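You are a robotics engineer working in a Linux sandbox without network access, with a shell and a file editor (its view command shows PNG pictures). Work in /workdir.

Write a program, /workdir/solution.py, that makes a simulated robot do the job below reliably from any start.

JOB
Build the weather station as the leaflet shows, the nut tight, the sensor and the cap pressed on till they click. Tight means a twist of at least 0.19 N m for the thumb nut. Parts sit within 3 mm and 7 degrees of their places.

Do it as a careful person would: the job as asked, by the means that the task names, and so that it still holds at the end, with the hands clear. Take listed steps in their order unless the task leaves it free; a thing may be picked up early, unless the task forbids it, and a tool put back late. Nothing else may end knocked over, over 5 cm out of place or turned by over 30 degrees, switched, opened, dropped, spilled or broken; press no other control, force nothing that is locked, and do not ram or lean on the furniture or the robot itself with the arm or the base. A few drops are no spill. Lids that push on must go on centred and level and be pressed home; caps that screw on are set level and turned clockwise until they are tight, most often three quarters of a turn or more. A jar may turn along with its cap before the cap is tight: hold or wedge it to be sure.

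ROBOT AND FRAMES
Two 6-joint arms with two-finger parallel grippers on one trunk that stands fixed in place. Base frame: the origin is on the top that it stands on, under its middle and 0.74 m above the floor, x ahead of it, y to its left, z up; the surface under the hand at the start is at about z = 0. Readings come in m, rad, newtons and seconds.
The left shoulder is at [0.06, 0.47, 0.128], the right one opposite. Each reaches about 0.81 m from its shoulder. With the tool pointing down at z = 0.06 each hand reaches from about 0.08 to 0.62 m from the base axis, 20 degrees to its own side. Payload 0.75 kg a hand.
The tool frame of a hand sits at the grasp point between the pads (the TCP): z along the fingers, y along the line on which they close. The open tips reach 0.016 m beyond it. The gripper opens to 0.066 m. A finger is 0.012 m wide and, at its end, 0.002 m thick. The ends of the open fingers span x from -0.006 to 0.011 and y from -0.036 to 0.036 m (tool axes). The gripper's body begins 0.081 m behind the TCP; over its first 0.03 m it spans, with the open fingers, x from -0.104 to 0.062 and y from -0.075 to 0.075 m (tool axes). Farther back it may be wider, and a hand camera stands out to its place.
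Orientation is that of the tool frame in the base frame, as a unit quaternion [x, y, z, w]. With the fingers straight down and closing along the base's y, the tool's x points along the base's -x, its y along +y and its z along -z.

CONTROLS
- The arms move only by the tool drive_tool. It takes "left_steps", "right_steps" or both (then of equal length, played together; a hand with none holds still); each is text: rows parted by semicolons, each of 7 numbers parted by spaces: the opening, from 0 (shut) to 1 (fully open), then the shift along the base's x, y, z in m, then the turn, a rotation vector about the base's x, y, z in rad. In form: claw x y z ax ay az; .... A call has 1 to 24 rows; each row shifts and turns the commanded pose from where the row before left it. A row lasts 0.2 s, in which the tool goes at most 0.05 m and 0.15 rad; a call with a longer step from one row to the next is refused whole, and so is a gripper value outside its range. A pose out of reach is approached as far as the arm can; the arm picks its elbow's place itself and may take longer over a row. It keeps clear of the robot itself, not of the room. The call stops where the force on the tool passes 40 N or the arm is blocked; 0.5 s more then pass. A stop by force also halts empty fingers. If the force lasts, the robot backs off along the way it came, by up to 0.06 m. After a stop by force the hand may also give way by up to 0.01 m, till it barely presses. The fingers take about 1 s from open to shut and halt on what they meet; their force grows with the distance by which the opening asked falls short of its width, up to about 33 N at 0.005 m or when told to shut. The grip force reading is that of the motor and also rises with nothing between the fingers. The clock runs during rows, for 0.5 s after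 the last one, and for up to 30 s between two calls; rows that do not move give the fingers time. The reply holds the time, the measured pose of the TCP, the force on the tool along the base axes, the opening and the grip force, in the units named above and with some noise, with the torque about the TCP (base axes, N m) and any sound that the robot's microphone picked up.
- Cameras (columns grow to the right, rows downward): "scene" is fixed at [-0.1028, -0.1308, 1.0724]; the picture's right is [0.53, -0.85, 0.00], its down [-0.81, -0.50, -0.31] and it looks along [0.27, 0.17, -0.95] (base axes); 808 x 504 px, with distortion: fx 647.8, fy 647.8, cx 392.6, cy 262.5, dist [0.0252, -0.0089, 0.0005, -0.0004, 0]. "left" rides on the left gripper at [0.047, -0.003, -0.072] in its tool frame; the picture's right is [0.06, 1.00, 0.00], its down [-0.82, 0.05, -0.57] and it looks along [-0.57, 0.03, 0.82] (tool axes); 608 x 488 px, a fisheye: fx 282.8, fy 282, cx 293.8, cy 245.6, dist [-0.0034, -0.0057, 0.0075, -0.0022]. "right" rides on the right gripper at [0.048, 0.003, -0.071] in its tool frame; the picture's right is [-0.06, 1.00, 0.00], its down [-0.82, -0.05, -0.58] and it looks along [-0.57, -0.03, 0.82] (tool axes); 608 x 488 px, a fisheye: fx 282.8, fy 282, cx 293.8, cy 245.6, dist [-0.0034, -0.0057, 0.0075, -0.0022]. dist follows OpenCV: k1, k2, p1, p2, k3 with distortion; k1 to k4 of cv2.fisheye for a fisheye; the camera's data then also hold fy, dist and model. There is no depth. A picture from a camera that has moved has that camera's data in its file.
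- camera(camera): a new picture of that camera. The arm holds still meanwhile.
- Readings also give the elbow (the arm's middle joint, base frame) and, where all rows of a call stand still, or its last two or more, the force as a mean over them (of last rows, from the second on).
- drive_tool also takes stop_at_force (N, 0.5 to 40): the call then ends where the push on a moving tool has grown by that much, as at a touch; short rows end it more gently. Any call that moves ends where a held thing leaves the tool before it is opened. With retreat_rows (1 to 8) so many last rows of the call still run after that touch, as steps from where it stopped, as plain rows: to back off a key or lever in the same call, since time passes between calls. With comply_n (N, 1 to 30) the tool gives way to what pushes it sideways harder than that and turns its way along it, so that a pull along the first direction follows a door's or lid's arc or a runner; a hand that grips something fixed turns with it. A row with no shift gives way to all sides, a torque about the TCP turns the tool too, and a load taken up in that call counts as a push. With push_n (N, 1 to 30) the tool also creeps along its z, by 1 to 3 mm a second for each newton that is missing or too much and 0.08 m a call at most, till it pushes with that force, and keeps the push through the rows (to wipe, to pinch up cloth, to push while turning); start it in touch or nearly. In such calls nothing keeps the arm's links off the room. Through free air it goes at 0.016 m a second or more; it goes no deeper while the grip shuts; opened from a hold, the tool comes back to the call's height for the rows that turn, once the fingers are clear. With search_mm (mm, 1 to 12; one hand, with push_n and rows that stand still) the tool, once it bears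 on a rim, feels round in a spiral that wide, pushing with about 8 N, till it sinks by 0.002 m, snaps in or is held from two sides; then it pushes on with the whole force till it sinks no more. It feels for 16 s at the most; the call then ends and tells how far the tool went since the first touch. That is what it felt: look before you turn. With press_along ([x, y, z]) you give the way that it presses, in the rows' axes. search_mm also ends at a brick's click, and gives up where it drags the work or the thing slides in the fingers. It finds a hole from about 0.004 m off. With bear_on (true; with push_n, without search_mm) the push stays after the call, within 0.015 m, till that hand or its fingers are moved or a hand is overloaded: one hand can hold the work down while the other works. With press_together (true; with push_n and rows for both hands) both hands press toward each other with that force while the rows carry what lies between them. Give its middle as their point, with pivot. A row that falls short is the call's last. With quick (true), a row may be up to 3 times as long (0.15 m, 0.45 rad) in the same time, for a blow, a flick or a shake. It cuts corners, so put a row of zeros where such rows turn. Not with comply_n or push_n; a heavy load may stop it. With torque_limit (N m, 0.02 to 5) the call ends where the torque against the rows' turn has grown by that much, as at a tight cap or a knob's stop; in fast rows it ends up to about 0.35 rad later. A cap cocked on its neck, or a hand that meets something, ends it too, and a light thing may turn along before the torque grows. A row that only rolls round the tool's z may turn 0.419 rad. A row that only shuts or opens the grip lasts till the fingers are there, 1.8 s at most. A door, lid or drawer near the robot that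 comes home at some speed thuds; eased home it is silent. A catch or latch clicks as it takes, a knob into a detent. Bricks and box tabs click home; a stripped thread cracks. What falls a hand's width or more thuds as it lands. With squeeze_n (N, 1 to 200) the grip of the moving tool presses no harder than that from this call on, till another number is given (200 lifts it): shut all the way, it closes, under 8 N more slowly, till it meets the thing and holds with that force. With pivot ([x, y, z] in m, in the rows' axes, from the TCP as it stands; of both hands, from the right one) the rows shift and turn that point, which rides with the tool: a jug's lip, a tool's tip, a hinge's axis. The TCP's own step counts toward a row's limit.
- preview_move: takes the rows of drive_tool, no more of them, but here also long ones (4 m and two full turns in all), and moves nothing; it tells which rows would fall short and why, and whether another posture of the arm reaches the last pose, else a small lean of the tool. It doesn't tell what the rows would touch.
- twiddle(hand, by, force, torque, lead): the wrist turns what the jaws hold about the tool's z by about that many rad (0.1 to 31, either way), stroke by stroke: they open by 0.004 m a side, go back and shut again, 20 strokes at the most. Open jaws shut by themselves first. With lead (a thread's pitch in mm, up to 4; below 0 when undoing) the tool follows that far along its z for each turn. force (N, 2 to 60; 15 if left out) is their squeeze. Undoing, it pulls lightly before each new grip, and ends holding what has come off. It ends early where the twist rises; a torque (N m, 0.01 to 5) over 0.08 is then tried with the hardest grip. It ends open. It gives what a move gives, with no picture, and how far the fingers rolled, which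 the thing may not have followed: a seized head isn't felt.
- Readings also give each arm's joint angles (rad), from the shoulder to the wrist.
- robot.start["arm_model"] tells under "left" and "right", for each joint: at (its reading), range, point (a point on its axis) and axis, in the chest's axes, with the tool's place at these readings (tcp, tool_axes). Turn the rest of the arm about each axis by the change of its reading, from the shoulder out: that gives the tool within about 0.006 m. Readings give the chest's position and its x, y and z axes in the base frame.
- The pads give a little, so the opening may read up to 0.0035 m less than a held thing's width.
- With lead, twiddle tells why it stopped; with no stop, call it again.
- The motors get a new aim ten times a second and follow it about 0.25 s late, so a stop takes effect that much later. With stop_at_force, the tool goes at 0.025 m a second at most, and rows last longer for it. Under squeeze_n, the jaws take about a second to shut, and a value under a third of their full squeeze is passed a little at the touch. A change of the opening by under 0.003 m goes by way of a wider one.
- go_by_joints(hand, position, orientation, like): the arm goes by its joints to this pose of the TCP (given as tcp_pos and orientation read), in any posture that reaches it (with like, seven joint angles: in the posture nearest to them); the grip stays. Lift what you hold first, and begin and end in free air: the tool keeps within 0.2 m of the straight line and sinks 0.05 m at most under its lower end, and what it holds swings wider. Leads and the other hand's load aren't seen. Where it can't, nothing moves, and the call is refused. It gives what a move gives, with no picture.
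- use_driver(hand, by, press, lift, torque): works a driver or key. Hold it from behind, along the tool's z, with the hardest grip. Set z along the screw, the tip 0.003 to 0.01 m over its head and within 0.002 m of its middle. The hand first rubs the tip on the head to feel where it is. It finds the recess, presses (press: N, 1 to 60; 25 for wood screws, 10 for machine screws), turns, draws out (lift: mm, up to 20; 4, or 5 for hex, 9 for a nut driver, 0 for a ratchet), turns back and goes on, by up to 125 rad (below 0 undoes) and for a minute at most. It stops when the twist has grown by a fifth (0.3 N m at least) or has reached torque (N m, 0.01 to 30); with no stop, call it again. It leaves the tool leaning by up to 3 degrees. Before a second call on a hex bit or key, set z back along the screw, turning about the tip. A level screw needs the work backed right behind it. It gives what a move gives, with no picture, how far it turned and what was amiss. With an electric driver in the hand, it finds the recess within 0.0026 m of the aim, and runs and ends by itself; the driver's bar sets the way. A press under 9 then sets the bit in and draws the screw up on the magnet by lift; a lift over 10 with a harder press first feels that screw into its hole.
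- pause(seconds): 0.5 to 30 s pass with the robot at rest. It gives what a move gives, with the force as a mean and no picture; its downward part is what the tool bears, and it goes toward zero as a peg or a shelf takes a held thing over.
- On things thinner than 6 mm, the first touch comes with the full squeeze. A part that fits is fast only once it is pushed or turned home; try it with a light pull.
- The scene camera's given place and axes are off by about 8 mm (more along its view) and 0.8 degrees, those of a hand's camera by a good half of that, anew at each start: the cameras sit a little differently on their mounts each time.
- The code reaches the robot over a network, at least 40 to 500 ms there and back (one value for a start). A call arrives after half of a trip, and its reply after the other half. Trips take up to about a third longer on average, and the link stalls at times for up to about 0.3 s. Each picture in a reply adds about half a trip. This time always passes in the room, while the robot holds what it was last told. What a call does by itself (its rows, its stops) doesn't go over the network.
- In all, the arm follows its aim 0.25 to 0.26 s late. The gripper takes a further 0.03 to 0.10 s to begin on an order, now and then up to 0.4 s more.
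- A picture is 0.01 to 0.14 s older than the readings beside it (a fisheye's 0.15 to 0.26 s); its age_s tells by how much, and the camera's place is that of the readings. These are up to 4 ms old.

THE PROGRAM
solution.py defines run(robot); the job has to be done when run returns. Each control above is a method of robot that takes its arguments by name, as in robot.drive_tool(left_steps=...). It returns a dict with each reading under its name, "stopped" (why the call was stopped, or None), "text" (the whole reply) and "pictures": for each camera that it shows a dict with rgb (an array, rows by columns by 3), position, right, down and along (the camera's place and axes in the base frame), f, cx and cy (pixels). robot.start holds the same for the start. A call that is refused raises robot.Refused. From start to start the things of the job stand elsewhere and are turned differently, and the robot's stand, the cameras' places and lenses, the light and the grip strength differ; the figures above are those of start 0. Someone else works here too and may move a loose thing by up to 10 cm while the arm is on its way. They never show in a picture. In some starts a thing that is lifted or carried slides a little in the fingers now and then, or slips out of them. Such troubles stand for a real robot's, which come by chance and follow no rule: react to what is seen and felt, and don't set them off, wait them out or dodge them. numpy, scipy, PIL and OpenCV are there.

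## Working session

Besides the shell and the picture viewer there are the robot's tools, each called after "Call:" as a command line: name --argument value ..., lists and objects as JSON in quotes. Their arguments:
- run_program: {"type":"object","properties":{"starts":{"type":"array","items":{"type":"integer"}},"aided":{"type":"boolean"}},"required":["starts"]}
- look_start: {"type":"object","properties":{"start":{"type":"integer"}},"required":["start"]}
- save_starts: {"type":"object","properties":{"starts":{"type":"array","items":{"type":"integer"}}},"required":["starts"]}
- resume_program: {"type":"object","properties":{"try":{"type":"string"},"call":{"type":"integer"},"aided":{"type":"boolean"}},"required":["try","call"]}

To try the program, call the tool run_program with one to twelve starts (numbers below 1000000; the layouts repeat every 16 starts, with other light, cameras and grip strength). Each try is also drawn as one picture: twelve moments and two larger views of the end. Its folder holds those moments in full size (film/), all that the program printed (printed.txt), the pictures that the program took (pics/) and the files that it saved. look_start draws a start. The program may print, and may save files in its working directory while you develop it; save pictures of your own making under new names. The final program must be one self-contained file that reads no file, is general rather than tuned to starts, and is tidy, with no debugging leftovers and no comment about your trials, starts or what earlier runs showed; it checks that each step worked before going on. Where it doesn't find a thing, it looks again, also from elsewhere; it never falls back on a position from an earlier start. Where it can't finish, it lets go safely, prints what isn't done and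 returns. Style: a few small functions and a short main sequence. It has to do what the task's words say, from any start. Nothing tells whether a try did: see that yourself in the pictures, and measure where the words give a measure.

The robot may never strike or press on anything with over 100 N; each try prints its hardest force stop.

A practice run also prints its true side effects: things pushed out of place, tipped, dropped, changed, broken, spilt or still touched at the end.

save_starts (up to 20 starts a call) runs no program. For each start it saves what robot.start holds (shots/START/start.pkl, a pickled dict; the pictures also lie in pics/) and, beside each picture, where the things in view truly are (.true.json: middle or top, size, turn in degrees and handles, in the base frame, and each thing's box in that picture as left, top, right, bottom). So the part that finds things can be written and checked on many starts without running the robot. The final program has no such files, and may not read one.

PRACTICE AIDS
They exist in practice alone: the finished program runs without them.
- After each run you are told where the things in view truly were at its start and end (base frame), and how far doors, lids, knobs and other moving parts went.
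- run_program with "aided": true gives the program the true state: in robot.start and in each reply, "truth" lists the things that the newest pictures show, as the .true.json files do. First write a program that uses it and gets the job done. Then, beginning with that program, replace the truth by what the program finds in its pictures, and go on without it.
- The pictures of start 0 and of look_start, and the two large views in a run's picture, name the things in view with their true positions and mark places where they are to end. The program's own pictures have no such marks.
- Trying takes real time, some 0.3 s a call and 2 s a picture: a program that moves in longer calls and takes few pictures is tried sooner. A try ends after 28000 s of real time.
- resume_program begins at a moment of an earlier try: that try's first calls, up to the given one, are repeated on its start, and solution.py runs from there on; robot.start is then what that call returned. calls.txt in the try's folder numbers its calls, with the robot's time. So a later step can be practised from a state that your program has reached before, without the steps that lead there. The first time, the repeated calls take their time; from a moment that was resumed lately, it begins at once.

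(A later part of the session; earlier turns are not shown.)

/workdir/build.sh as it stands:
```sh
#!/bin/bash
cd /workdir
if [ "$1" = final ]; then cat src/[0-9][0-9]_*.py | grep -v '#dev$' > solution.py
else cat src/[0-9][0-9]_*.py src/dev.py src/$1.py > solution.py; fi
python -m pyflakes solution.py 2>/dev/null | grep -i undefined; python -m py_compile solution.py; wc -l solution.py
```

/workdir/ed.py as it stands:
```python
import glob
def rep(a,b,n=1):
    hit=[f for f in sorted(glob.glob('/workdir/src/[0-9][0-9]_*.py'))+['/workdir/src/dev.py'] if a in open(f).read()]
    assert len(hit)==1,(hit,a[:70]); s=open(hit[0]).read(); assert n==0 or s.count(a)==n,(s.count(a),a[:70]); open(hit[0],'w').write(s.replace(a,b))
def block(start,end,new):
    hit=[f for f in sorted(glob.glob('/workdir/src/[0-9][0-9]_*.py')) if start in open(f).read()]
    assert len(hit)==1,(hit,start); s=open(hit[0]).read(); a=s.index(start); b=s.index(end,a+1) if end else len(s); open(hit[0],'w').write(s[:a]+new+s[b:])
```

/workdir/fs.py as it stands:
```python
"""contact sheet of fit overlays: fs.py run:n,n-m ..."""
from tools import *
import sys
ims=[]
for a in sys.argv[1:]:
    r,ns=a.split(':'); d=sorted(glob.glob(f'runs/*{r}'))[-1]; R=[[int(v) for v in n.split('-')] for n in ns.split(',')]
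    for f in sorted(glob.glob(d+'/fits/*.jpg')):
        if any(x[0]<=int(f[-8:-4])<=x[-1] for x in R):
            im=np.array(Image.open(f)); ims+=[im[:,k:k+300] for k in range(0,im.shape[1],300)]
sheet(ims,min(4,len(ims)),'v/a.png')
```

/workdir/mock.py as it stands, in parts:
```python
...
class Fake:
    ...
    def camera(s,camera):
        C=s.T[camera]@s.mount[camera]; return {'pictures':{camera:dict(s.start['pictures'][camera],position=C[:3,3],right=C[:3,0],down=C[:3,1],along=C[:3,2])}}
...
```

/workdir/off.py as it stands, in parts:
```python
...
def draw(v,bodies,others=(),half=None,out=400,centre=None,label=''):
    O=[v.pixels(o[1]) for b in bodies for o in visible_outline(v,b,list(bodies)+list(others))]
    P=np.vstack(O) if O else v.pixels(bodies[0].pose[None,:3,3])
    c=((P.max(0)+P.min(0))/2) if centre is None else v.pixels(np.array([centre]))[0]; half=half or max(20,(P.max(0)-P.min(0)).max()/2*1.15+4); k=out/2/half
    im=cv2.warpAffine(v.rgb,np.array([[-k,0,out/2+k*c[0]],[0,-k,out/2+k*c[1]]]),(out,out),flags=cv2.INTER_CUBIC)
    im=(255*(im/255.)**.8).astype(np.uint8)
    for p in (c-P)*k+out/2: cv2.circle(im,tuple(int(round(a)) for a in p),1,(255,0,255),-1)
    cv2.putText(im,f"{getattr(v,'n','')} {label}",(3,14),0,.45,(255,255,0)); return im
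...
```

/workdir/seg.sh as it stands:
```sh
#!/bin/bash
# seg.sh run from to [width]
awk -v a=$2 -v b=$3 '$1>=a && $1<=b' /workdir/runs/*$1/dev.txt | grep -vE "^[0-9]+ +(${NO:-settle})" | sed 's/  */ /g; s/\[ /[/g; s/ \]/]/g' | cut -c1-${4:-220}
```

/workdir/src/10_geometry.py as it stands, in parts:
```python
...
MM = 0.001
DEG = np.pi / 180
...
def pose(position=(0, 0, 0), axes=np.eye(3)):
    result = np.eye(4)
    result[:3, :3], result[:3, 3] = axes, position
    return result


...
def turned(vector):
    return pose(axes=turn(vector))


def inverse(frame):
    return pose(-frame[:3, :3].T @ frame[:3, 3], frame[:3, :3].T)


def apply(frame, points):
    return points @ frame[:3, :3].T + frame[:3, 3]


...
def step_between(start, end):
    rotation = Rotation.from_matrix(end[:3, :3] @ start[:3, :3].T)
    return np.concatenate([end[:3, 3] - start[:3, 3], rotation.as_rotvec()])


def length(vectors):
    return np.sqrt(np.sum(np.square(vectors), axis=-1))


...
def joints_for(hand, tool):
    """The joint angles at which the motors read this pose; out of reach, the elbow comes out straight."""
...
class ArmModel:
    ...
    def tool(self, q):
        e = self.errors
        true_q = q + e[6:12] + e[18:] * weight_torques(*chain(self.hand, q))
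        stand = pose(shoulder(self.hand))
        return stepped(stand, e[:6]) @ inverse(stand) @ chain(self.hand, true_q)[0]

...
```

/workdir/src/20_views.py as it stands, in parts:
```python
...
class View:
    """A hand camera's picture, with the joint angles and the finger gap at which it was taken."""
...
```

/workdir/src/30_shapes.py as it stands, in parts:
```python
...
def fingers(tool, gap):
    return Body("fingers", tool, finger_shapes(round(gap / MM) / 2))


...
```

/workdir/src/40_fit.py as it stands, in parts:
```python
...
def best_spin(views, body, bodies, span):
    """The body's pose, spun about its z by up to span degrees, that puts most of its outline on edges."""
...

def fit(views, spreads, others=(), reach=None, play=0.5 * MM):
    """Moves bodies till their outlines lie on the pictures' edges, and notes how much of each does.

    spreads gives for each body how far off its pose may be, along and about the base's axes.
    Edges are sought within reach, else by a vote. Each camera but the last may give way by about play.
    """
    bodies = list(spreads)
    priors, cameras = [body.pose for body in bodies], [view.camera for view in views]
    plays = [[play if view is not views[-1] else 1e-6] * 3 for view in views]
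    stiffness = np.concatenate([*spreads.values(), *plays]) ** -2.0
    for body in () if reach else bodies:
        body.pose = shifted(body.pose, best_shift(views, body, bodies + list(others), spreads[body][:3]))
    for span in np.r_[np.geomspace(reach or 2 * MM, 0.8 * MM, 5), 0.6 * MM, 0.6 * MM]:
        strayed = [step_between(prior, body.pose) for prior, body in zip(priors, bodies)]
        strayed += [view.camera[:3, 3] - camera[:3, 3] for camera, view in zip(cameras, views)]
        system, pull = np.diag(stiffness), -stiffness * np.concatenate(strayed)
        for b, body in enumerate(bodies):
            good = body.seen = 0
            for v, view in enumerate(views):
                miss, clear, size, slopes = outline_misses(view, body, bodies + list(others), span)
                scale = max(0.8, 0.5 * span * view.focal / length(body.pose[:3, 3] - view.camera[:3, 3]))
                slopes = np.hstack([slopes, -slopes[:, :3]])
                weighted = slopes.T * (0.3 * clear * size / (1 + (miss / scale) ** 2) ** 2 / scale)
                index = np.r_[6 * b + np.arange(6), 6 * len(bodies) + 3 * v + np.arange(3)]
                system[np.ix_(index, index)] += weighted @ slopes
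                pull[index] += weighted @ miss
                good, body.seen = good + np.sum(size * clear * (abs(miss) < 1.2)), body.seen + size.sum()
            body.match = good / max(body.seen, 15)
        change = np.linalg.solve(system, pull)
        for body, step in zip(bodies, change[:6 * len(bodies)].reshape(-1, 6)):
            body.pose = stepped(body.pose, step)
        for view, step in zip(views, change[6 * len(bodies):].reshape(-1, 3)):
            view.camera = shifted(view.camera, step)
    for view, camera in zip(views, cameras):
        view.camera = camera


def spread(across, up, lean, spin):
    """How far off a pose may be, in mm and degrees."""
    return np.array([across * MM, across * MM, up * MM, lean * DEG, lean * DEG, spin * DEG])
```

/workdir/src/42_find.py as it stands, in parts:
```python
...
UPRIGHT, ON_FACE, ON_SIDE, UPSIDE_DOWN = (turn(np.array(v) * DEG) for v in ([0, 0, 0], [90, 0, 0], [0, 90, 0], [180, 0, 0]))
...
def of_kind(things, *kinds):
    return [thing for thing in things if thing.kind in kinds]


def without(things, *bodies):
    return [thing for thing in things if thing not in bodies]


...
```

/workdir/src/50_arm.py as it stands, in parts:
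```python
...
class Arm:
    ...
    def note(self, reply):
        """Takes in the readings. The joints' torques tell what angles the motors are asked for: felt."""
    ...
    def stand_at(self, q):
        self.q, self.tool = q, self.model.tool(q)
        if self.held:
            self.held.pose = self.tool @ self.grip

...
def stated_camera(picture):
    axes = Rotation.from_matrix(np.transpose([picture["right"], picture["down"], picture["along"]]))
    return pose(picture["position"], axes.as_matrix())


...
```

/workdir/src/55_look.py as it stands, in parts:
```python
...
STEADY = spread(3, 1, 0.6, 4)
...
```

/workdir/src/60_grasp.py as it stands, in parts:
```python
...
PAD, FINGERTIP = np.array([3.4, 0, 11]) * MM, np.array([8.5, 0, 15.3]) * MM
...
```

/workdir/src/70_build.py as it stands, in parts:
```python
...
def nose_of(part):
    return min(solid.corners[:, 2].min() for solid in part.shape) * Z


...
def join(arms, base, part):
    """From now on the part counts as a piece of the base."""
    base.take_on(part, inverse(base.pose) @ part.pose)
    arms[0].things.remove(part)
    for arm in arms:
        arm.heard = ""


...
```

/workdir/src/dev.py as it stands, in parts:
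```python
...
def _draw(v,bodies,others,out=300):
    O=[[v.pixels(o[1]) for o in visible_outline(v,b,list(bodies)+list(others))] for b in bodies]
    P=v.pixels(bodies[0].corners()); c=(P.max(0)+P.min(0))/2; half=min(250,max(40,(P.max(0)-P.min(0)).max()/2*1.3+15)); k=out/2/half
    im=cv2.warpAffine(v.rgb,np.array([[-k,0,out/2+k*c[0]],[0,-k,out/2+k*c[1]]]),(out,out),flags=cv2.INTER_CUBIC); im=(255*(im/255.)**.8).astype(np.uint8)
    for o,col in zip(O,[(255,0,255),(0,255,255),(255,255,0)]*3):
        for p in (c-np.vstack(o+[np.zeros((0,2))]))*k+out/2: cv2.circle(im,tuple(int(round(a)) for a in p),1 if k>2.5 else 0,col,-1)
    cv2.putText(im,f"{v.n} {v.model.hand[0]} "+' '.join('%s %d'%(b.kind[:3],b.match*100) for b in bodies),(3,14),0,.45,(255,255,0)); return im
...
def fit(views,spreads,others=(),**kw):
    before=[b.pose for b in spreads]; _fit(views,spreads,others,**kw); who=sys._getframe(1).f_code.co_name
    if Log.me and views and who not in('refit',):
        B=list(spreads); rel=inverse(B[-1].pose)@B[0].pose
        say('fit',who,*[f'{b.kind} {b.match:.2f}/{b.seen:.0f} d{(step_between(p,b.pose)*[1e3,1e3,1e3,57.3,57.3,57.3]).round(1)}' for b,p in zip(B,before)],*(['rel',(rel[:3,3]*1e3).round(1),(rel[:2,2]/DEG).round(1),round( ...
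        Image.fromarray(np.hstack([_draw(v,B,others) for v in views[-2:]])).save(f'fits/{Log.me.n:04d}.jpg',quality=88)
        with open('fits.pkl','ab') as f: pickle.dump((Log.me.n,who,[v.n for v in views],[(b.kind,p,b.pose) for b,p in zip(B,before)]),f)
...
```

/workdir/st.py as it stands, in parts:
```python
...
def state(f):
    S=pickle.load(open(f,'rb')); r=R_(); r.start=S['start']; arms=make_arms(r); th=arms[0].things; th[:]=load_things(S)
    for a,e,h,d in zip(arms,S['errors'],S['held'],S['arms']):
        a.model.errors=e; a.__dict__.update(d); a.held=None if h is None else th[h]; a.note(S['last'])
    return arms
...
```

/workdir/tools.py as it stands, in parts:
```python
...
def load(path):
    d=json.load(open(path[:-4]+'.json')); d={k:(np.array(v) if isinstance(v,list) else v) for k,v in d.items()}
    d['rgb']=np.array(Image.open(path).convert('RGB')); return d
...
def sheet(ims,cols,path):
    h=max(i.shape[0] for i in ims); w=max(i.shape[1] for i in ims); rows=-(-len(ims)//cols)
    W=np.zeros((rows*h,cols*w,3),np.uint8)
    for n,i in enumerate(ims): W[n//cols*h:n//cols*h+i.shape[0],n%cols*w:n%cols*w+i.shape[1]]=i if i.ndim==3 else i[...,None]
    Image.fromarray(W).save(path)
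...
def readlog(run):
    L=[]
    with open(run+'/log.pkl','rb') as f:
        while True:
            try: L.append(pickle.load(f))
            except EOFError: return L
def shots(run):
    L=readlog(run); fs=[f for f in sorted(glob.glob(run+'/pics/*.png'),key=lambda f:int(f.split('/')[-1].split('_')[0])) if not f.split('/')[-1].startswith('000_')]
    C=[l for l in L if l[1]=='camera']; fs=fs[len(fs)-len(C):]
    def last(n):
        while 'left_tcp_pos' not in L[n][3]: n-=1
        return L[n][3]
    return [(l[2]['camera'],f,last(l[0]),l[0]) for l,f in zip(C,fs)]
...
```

View /workdir/v/a.png

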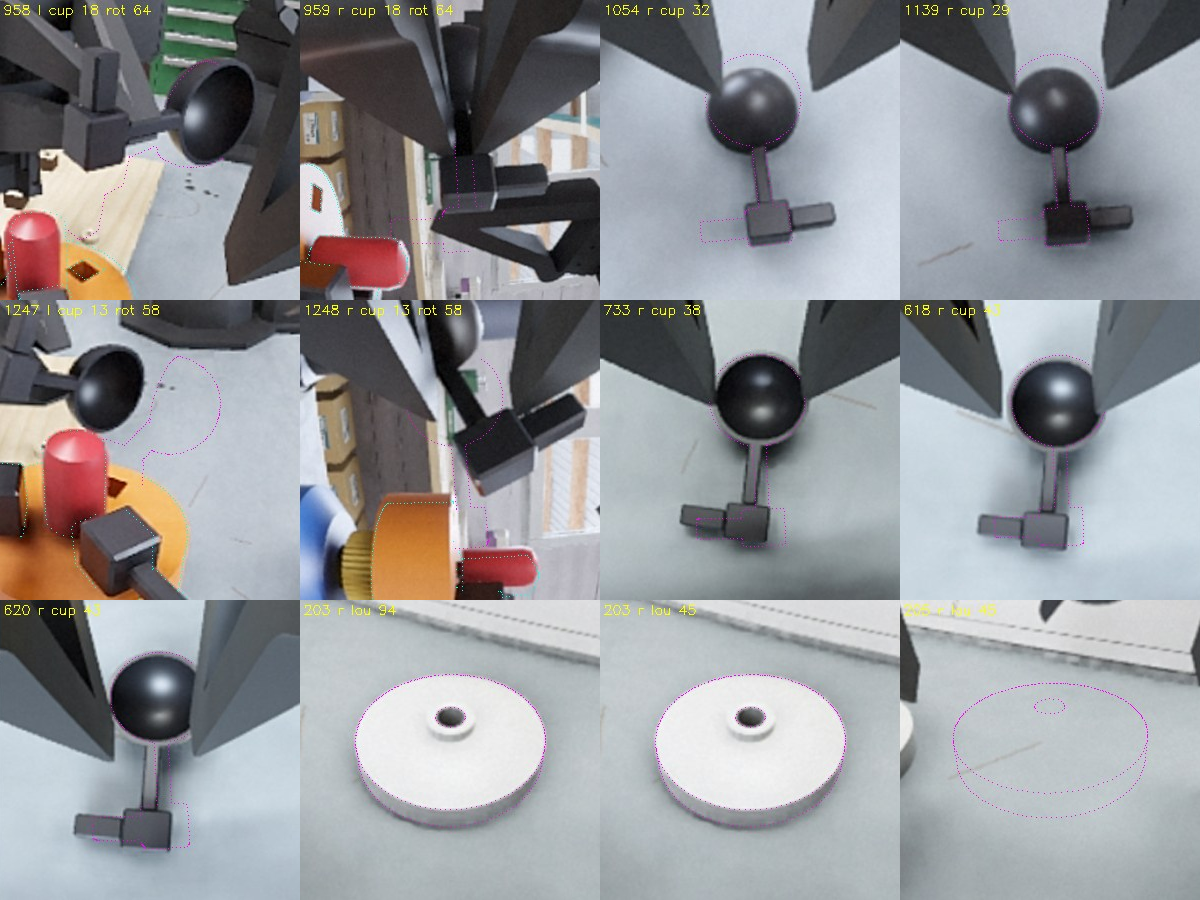

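```bash
cd /workdir && cat > rp.py <<'E'
"""replay helpers: R=Run('031_start47'); arms=R.arms(n); v=R.view(n,arms); R.fits"""
from st import *
class Run:
    def __init__(s,name):
        s.d=sorted(glob.glob(f'/workdir/runs/*{name}'))[-1]; s.shots={x[3]:x for x in shots(s.d)}; s.fits=[]; s.L={l[0]:l for l in readlog(s.d)}
        with open(s.d+'/fits.pkl','rb') as f:
            while f.peek(1): s.fits.append(pickle.load(f))
        s.states=sorted((pickle.load(open(f,'rb'))['n'],f) for f in glob.glob(s.d+'/state_*.pkl'))
    def arms(s,n): return state(max([x for x in s.states if x[0]<=n] or s.states[:1])[1])
    def view(s,n,arms):
        hand,f,r,_=s.shots[n]; a=[a for a in arms if a.hand==hand][0]; p=load(f); a.other.held=a.held=None; a.note(r); a.other.note(r)
        a.stand_at(joints_for(hand,stated_camera(p)@inverse(a.stated_mount))); v=View(p,a.model,a.q,a.gap); v.hands.append(fingers(a.other.tool,a.other.gap)); v.n=n; return v
    def case(s,F):
        n,who,ns,B=F; arms=s.arms(n); V=[s.view(k,arms) for k in ns]; bodies=[]
        for k,p,_ in B:
            first=[f for f in s.fits if f[0]<=n and f[1]=='take' and f[3][0][0]==k][-1:]; ref=first[0][3][0][1] if first else p
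            b=min(of_kind(arms[0].things,k),key=lambda b:length(b.pose[:3,3]-ref[:3,3])); b.pose=p; bodies.append(b)
        return arms,V,bodies
E
./seg.sh 031_start47 636 664 190; python fs.py 031_start47:640-663
```

```text
636 dip 9.44 [0.19 0.56 15.68] [5.9 9.8 4.5]
638 fit observe cup 0.57/369 d[0.2 0.1 0.3 0.3 1.5 -0.3] rotor 0.70/1115 d[0.8 0.2 0.3 0.6 0.5 0.4] rel [18.1 -0. 42.] [1.2 0.9] 0
638 fit observe cup 0.58/368 d[-0.4 -0.1 0.1 0.2 0.1 0.4] rotor 0.74/1127 d[-0.3 -0.3 -0.1 -0.2 0.1 0.7] rel [18. -0.4 42.2] [1.5 0.8] -1
641 fit observe cup 0.59/326 d[-0.1 -0.1 -0.4 -0.5 -1.6 0.1] rotor 0.85/1159 d[0. -0.1 -0.1 -0.3 -0.6 -0.3] rel [18.9 0.5 44.8] [-1.1 -1.3] 1
641 fit observe cup 0.59/322 d[-0.3 -0.1 -0.1 0. -0.6 0.3] rotor 0.85/1164 d[-0. -0.1 -0.1 0. -0.2 0.7] rel [18.8 0.2 44.8] [-1.3 -1.7] 0
645 dip 9.39 [0.34 0.19 15.85] [-5.2 -7.7 2.7]
646 dip 9.39 [0.04 0.39 15.85] [4.5 7.7 3.6]
647 dip 9.39 [0.04 0.39 15.75] [5.1 7. 2.7]
649 fit observe cup 0.53/326 d[-0.3 -0.1 0.1 0.1 0.8 0.3] rotor 0.72/1108 d[0.3 0.3 0.2 0.3 0.5 1.] rel [18.6 -0.6 41.8] [1.2 0.1] -1
649 fit observe cup 0.52/332 d[-0.6 -0.2 0. 0.2 -0.4 0.6] rotor 0.76/1106 d[-0.3 -0.2 -0.1 -0.1 0.2 -0.6] rel [18.6 -0.8 41.8] [1.4 -0.6] 1
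652 fit observe cup 0.51/327 d[-0.5 -0.1 -0. -0.4 1. 0.4] rotor 0.80/1103 d[-0.1 0.1 0.3 -0.5 -0.6 -0.7] rel [18.5 -0.5 43.1] [-0.2 1.2] 2
652 fit observe cup 0.49/345 d[-0.8 -0.2 0.1 -0.4 2.2 0.8] rotor 0.84/1103 d[-0.1 -0.1 0. 0.1 0.1 2.1] rel [18.4 -1.1 43.3] [-0.3 3.3] 3
656 dip 9.05 [-0.25 0.47 15.13] [3.9 7.4 2.3]
657 dip 9.05 [-0.16 0.45 14.93] [2.6 3.6 2.1]
658 dip 9.05 [-0.07 0.44 14.83] [3.8 5.6 2.5]
660 fit observe cup 0.57/360 d[0.3 0.7 -0. -0. -1.4 0.6] rotor 0.70/1128 d[0.5 0.4 -0. 0.8 0.3 3.7] rel [17.6 -0.8 41.4] [-0. -1.7] -3
660 fit observe cup 0.60/355 d[-0.4 -0. -0.1 -0. -1. 0.6] rotor 0.72/1126 d[-0.2 -0.1 0. 0.1 0.2 -0.] rel [17.3 -1.1 41.3] [-0.5 -2.8] -2
663 fit observe cup 0.51/359 d[0.5 0.9 -0.3 0.5 -5.3 0.3] rotor 0.81/1153 d[-0.1 0.1 -0.3 -0.6 -0.7 -1.3] rel [19.5 1.6 46.9] [-0.5 -5.1] 2
663 fit observe cup 0.51/359 d[-2.5 -0.8 0. 1.2 -4.4 2.8] rotor 0.88/1147 d[-0.1 -0.3 -0.1 -0.2 -0.2 0.] rel [19.5 -0.8 46.9] [0.2 -9.5] 4
```

View /workdir/v/a.png

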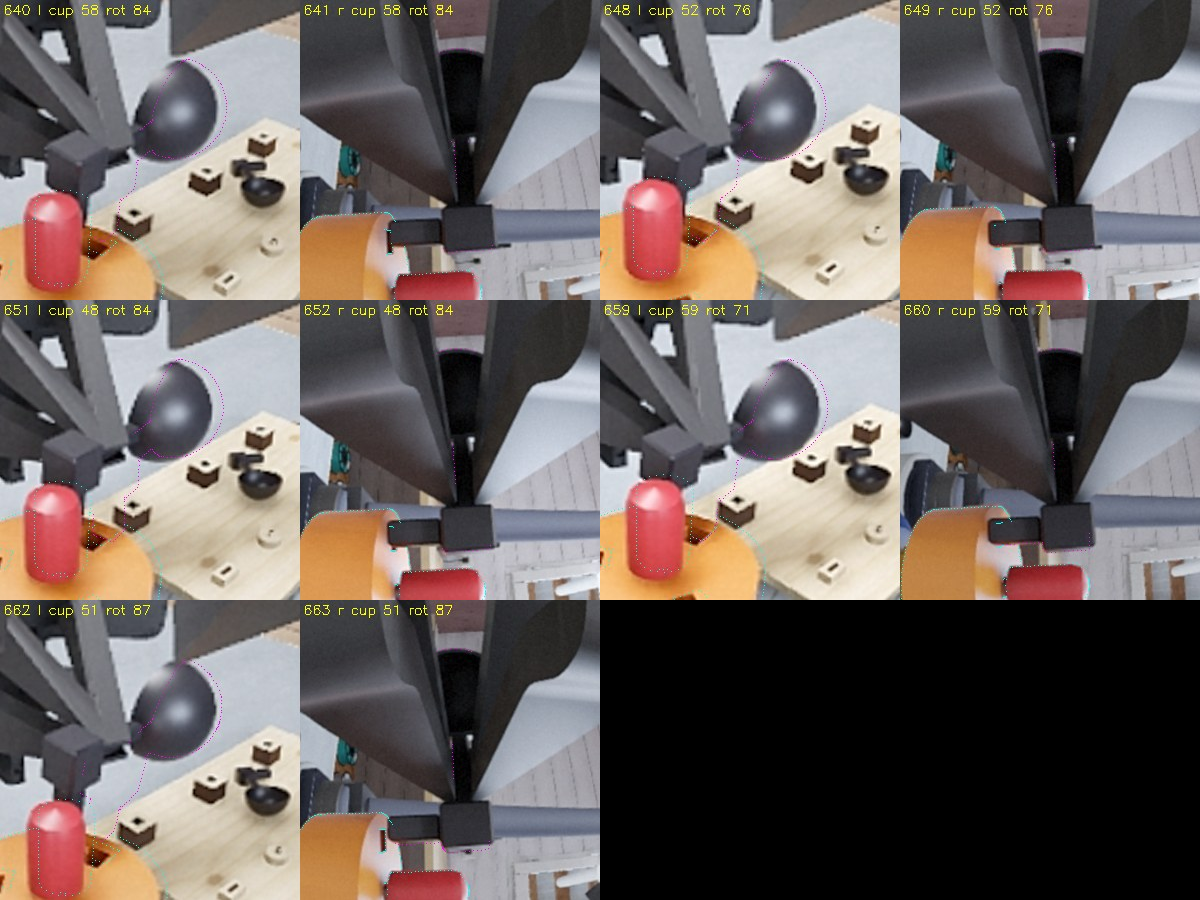

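```bash
cd /workdir && ./seg.sh 031_start47 596 611 190; cat > r2.py <<'E'
from rp import *
R=Run('031_start47'); ims=[]
for n in (610,641,700):
    F=[f for f in R.fits if f[0]==n][0]; arms,V,(cup,rot)=R.case(F); oth=without(arms[0].things,cup,rot); p0,r0=cup.pose,rot.pose; T=V[-1].tool@pose(PAD); res=[]
    for a in range(-48,49,8):
        cup.pose=T@turned(a*DEG*Y)@inverse(T)@p0; rot.pose=r0; fit(V,{cup:spread(2.5,2.5,5,5),rot:STEADY},oth); res.append((cup.match,cup.pose,rot.pose))
    print(n,np.array([r[0] for r in res])); cup.match,cup.pose,rot.pose=max(res,key=lambda r:r[0]); print(step_between(np.eye(4),inverse(T)@cup.pose@inverse(p0)@T)*[1e3,1e3,1e3,57,57,57]); ims+=[_draw(v,[cup,rot],oth) for v in V]
sheet(ims,4,'v/a.png')
E
sed -i 's/^from st import \*/from st import *\nfrom st import _draw\ndraw=_draw/' rp.py; sed -i 's/_draw/draw/' r2.py; export OMP_NUM_THREADS=1; python r2.py
```

```text
604 gap 3.90 4.20
604 watch 1.83 False
608 watch 1.58 True
610 fit observe cup 0.64/341 d[-1.4 -3.8 0.8 1.4 -2.2 -4.5] rotor 0.78/1242 d[-0.7 -1.9 -0.2 0.1 -0.1 -0.2] rel [20.8 1.6 59.9] [1.7 -2.2] -4
610 fit observe cup 0.72/341 d[0.1 0. 0.3 -0.5 4. -0.5] rotor 0.80/1242 d[-0.1 -0.2 -0.1 -0.2 -0. 0.] rel [20.8 1.9 60.3] [2. 1.8] -5
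610 [0.35 0.29 0.38 0.41 0.39 0.5  0.64 0.93 0.87 0.87 0.35 0.34 0.24]
[-3.79 -0.65 -0.93  3.31  9.32 -0.24]
641 [0.18 0.23 0.27 0.33 0.31 0.52 0.59 0.86 0.36 0.35 0.31 0.44 0.42]
[ 0.77  0.18 -5.42 -1.93  7.42  0.77]
700 [0.17 0.23 0.26 0.26 0.56 0.53 0.45 0.49 0.35 0.37 0.25 0.22 0.19]
[ 1.   -0.35  3.57  1.11 -8.4   0.06]
```

View /workdir/v/a.png

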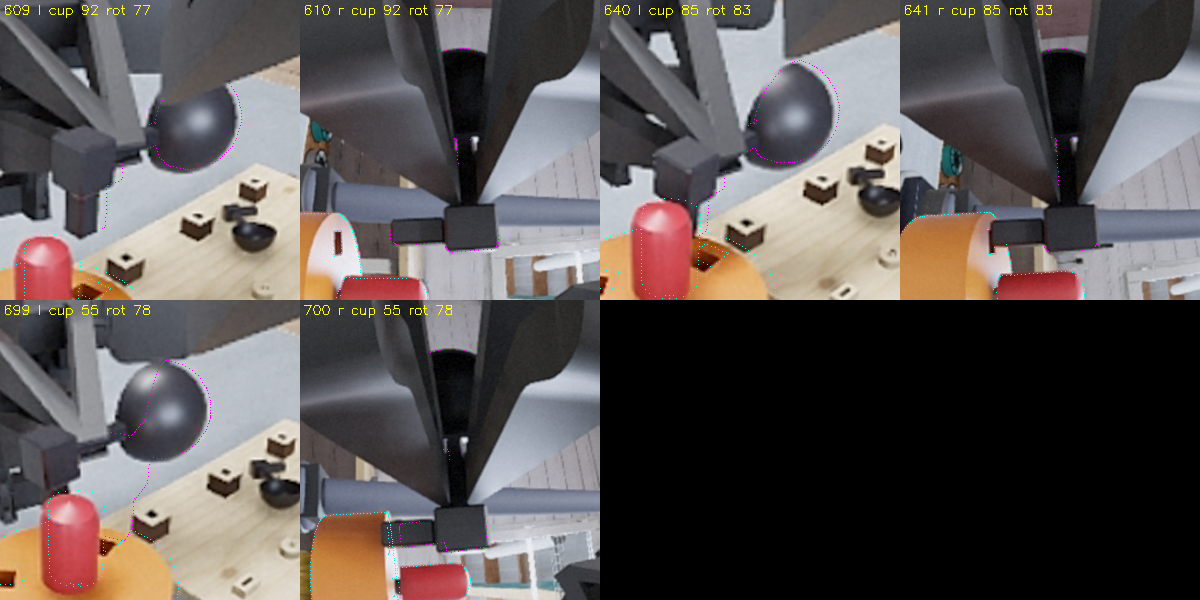

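```bash
cd /workdir && python - <<'E'
from ed import *
rep('''        view.camera = camera
''','''        view.play = view.camera[:3, 3] - camera[:3, 3]  #dev
        view.camera = camera
''')
E
./build.sh f; cat > r3.py <<'E'
from rp import *
for name in sys.argv[1:]:
    R=Run(name); out=[]; first=False
    for F in R.fits:
        if F[1]=='take': first=True
        elif first and len(F[3])==2 and F[1]=='observe':
            first=False
            if F[3][0][0] not in('cup','sensor','bearing','cap'): continue
            arms,V,(b,base)=R.case(F); oth=without(arms[0].things,b,base); p0,r0=b.pose,base.pose; s=f'{F[0]} {b.kind[:3]}'; rel=[]
            for play in (.5,2):
                b.pose,base.pose=p0,r0; fit(V,{b:spread(2.5,2.5,5,5),base:STEADY},oth,play=play*MM); s+=' %d/%d'%(b.match*100,base.match*100); rel.append(apply(inverse(base.pose)@b.pose,nose_of(b)))
            out.append(s+' p%.1f e%.1f'%(length(V[0].play)/MM,length(rel[0]-rel[1])/MM))
    print(name[-2:],' | '.join(out))
E
export OMP_NUM_THREADS=1; (python r3.py 030_start32 030_start33 031_start34 031_start36 031_start38 031_start39 > /tmp/a.txt & python r3.py 031_start40 031_start42 031_start43 031_start45 031_start46 031_start47 > /tmp/b.txt; wait); cat /tmp/a.txt /tmp/b.txt
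```

```text
1788 solution.py
32 104 sen 72/82 73/82 p0.6 e0.0 | 545 bea 89/85 90/85 p1.2 e0.1 | 612 cap 86/95 82/95 p1.2 e0.1 | 648 cup 92/90 92/90 p0.8 e0.0 | 793 cup 85/69 84/69 p1.1 e0.1 | 945 cup 74/87 74/87 p1.0 e0.0
33 103 sen 77/85 75/85 p2.3 e0.1 | 645 bea 94/55 94/55 p0.8 e0.3 | 713 cap 83/95 82/95 p1.5 e0.2 | 775 cup 69/96 67/96 p3.1 e0.1
34 97 sen 83/83 86/83 p1.0 e0.0 | 514 bea 95/85 94/85 p0.3 e0.0 | 577 cap 94/96 94/97 p0.5 e0.0 | 637 cup 76/94 75/94 p2.0 e0.2 | 676 cup 91/83 90/84 p1.4 e0.1 | 816 cup 83/74 79/78 p1.9 e0.1
36 116 sen 81/75 81/74 p1.9 e0.1 | 546 bea 92/77 90/77 p1.2 e0.3 | 616 cap 76/94 80/95 p0.6 e0.0 | 648 cup 87/84 87/84 p2.1 e0.1 | 683 cup 88/73 88/77 p1.5 e0.1 | 760 cup 71/80 68/79 p1.7 e0.1
38 100 sen 81/67 81/67 p1.1 e0.0 | 542 bea 79/82 79/81 p0.9 e0.1 | 607 cap 86/97 86/97 p0.8 e0.0 | 639 cup 98/96 98/96 p1.9 e0.1 | 697 cup 94/75 94/75 p2.1 e0.1 | 754 cup 81/77 84/76 p1.9 e0.0
39 164 sen 86/79 86/79 p1.1 e0.1 | 575 bea 94/80 94/80 p0.5 e0.0 | 643 cap 93/96 94/96 p0.7 e0.1 | 679 cup 91/91 91/91 p1.1 e0.0 | 736 cup 85/85 85/84 p1.0 e0.0 | 778 cup 92/73 92/73 p0.8 e0.0
40 118 sen 74/83 73/83 p2.5 e0.3 | 502 bea 94/77 94/78 p1.0 e0.1 | 584 cap 90/93 91/95 p1.3 e0.1 | 640 cup 92/85 92/87 p2.6 e0.1 | 702 cup 76/84 76/85 p2.2 e0.1 | 768 cup 61/87 70/89 p2.8 e1.7
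42 78 sen 81/79 81/79 p0.9 e0.1 | 462 bea 91/85 91/85 p2.5 e0.4 | 524 cap 93/96 94/96 p0.6 e0.1 | 555 cup 73/92 70/94 p2.4 e0.3 | 703 cup 92/74 92/74 p0.0 e0.0 | 778 cup 83/70 79/68 p1.7 e0.1
43 77 sen 76/76 76/76 p1.3 e0.1 | 462 bea 77/79 77/79 p1.5 e0.3 | 522 cap 78/95 78/95 p1.0 e0.1 | 556 cup 82/82 81/82 p1.8 e0.1 | 595 cup 58/81 57/81 p1.7 e0.1 | 653 cup 80/60 79/60 p1.1 e0.1
45 146 sen 85/83 85/83 p0.7 e0.0 | 593 bea 93/79 93/79 p1.0 e0.2 | 662 cap 88/99 88/99 p0.4 e0.0 | 699 cup 87/88 88/87 p1.7 e0.1 | 733 cup 73/83 74/83 p1.3 e0.0 | 787 cup 58/87 59/87 p1.3 e0.1
46 100 sen 72/81 72/81 p1.4 e0.1 | 539 bea 95/83 96/83 p0.6 e0.0 | 608 cap 85/98 85/98 p0.7 e0.0 | 639 cup 81/94 79/94 p1.1 e0.1 | 721 cup 85/77 86/77 p1.1 e0.0 | 783 cup 62/89 73/89 p2.0 e0.7
47 91 sen 74/78 75/79 p3.6 e0.2 | 500 bea 85/76 87/84 p3.9 e0.8 | 566 cap 87/97 85/97 p2.6 e0.2 | 610 cup 64/78 66/80 p2.8 e0.1 | 822 cup 74/91 75/91 p3.5 e0.2 | 879 cup 76/90 82/93 p3.2 e1.0 | 959 cup 19/65 20/66 p2.8 e0.6 | 1228 cup 56/71 56/72 p3.7 e0.1 | 1433 cup 91/80 89/82 p2.5 e0.2
```

```bash
cd /workdir && python - <<'E'
from ed import *
rep('''    for view, camera in zip(views, cameras):
        view.play = view.camera[:3, 3] - camera[:3, 3]  #dev
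        view.camera = camera
''','''

def seek(views, body, spread, others, pivot=None):
    """Fits the body. Unless it matches well, it tries a wider range, and turns about the pivot's z, and keeps the best."""
    prior, cameras, scores = body.pose, [view.camera for view in views], {}

    def fit_from(widening, angle):
        body.pose = pivot @ turned(angle * DEG * Z) @ inverse(pivot) @ prior if angle else prior
        for view, camera in zip(views, cameras):
            view.camera = camera
        fit(views, {body: widening * spread}, others)
        return body.match - 0.02 * widening - 0.002 * abs(angle)

    for start in [(1, 0), (3, 0)] + [(1, sign * angle) for angle in (8, 16, 26, 36) for sign in (1, -1) if pivot is not None]:
        scores[start] = fit_from(*start)
        if scores[start] > 0.76:
            return
    fit_from(*max(scores, key=scores.get))
''')
rep('reach=None, play=0.5 * MM)','reach=None, play=MM)')
rep('''            good = body.seen = 0
''','''            body.tally = np.zeros((2, len(views)))
''')
rep('''                good, body.seen = good + np.sum(size * clear * (abs(miss) < 1.2)), body.seen + size.sum()
            body.match = good / max(body.seen, 15)
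''','''                body.tally[:, v] = np.sum(size * clear * (abs(miss) < 1.2)), size.sum()
            body.match = body.tally[0].sum() / max(body.tally[1].sum(), 15)
            body.seen = body.tally[1].sum()
''')
E
./build.sh f; cat > r4.py <<'E'
from rp import *
C=[]
for name in sorted(glob.glob('runs/03[01]_*')):
    if name.endswith('41'): continue
    R=Run(name[5:]); first=False
    for F in R.fits:
        if F[1]=='take': first=True
        elif first and len(F[3])==2 and F[1]=='observe':
            first=False
            if F[3][0][0]!='cup': continue
            arms,V,(b,base)=R.case(F); th=arms[0].things; p0=b.pose
            seek(V,base,STEADY,without(th,base)); base.pose=best_spin(V,base,th,24); fit(V,{base:STEADY},without(th,base),reach=1.5*MM); cams=[v.camera for v in V]
            T=V[-1].tool@pose(PAD,ON_FACE); seek(V,b,spread(2.5,2.5,5,5),without(th,b),T); fit(V,{b:spread(2.5,2.5,5,5),base:STEADY},without(th,b,base),reach=1.5*MM)
            m=b.match; t=b.tally; best=b.pose; d=step_between(p0,best); W=[]
            if m<.72: C+=[draw(v,[b,base],without(th,b,base)) for v in V]
            for a in (-16,-8,8,16):
                b.pose=T@turned(a*DEG*Z)@inverse(T)@best
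                for v,c in zip(V,cams): v.camera=c
                fit(V,{b:spread(2.5,2.5,5,5)},without(th,b)); e=length(apply(b.pose,nose_of(b))-apply(best,nose_of(b)))/MM
                if e>1.5: W.append('%d(%.0f)'%(b.match*100,e))
            print(name[-2:],F[0],'%.2f'%m,t[0]/t[1],t[1].round(),'%.0fmm %.0f°'%(length(d[:3])/MM,length(d[3:])/DEG),*W)
sheet(C[:16],4,'v/a.png')
E
export OMP_NUM_THREADS=1; python r4.py
```

```text
1804 solution.py
32 648 0.93 [ nan 0.93] [  0. 226.] 1mm 1° 43(3)
32 793 0.85 [0.75 0.94] [184. 210.] 2mm 2° 58(2)
32 945 0.73 [0.42 0.87] [152. 345.] 2mm 2° 44(11) 58(2)
33 775 0.67 [0.76 0.62] [175. 280.] 2mm 2°
35 670 0.75 [0.68 0.81] [243. 289.] 0mm 2°
35 726 0.84 [0.91 0.82] [ 93. 345.] 0mm 2°
35 789 0.89 [0.9  0.88] [212. 402.] 3mm 5° 35(7) 68(2) 37(7)
37 809 0.88 [0.97 0.83] [148. 314.] 2mm 3°
37 846 0.92 [0.95 0.92] [ 81. 301.] 2mm 3°
37 915 0.88 [0.97 0.83] [177. 342.] 2mm 2°
34 637 0.76 [0.77 0.76] [193. 183.] 1mm 1°
34 676 0.93 [0.87 0.97] [162. 338.] 2mm 3°
34 816 0.80 [0.62 0.9 ] [137. 230.] 0mm 2° 65(2)
36 648 0.85 [0.94 0.81] [120. 298.] 2mm 3°
36 683 0.89 [1.   0.83] [155. 302.] 1mm 1° 72(2) 66(2)
36 760 0.69 [0.75 0.64] [229. 262.] 1mm 2° 49(2) 44(2) 56(2)
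38 639 0.98 [ nan 0.98] [  0. 307.] 1mm 3°
38 697 0.95 [1.   0.93] [105. 275.] 1mm 4°
38 754 0.85 [0.76 0.91] [215. 305.] 1mm 4°
39 679 0.90 [0.69 0.97] [ 89. 254.] 1mm 4°
39 736 0.86 [0.78 0.9 ] [202. 293.] 2mm 2°
39 778 0.93 [1.   0.91] [ 56. 273.] 1mm 1°
40 640 0.94 [0.88 0.97] [174. 279.] 1mm 0°
40 702 0.74 [0.7  0.77] [190. 208.] 1mm 1°
40 768 0.79 [0.87 0.74] [168. 258.] 1mm 3° 59(5) 61(2) 65(5) 48(4)
42 555 0.85 [0.86 0.84] [181. 349.] 1mm 2° 47(8) 73(2)
42 703 0.92 [ nan 0.92] [  0. 288.] 3mm 6°
42 778 0.78 [0.77 0.79] [138. 258.] 1mm 2°
43 556 0.81 [0.98 0.74] [120. 263.] 3mm 3°
43 595 0.58 [0.84 0.53] [ 60. 334.] 2mm 6° 54(2)
43 653 0.79 [0.75 0.84] [233. 211.] 1mm 0°
44 723 0.84 [0.74 0.89] [150. 297.] 2mm 2°
44 797 0.77 [0.64 0.88] [177. 219.] 1mm 2°
44 870 0.93 [0.96 0.91] [138. 266.] 1mm 2°
45 699 0.87 [0.56 0.93] [ 61. 335.] 1mm 3°
45 733 0.74 [0.93 0.61] [177. 262.] 2mm 1° 56(5)
45 787 0.60 [0.57 0.62] [171. 245.] 2mm 2° 62(2)
46 639 0.82 [0.71 0.85] [ 91. 385.] 2mm 1° 73(3)
46 721 0.86 [0.94 0.8 ] [172. 247.] 2mm 2°
46 783 0.88 [0.77 0.93] [154. 296.] 3mm 7° 55(6) 68(2) 64(2) 42(3)
47 610 0.93 [0.91 0.94] [134. 190.] 5mm 10° 71(4)
47 822 0.78 [0.57 0.92] [186. 302.] 1mm 5°
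47 879 0.83 [0.72 0.89] [179. 362.] 0mm 1° 49(6) 68(3) 63(6)
47 959 0.43 [0.4  0.45] [169. 222.] 5mm 10° 34(4) 34(3)
47 1228 0.57 [0.6  0.56] [ 88. 295.] 2mm 3° 43(4)
47 1433 0.79 [0.87 0.76] [144. 351.] 1mm 1° 66(2)/workdir/r4.py:21: RuntimeWarning: invalid value encountered in divide
  print(name[-2:],F[0],'%.2f'%m,t[0]/t[1],t[1].round(),'%.0fmm %.0f°'%(length(d[:3])/MM,length(d[3:])/DEG),*W)
```

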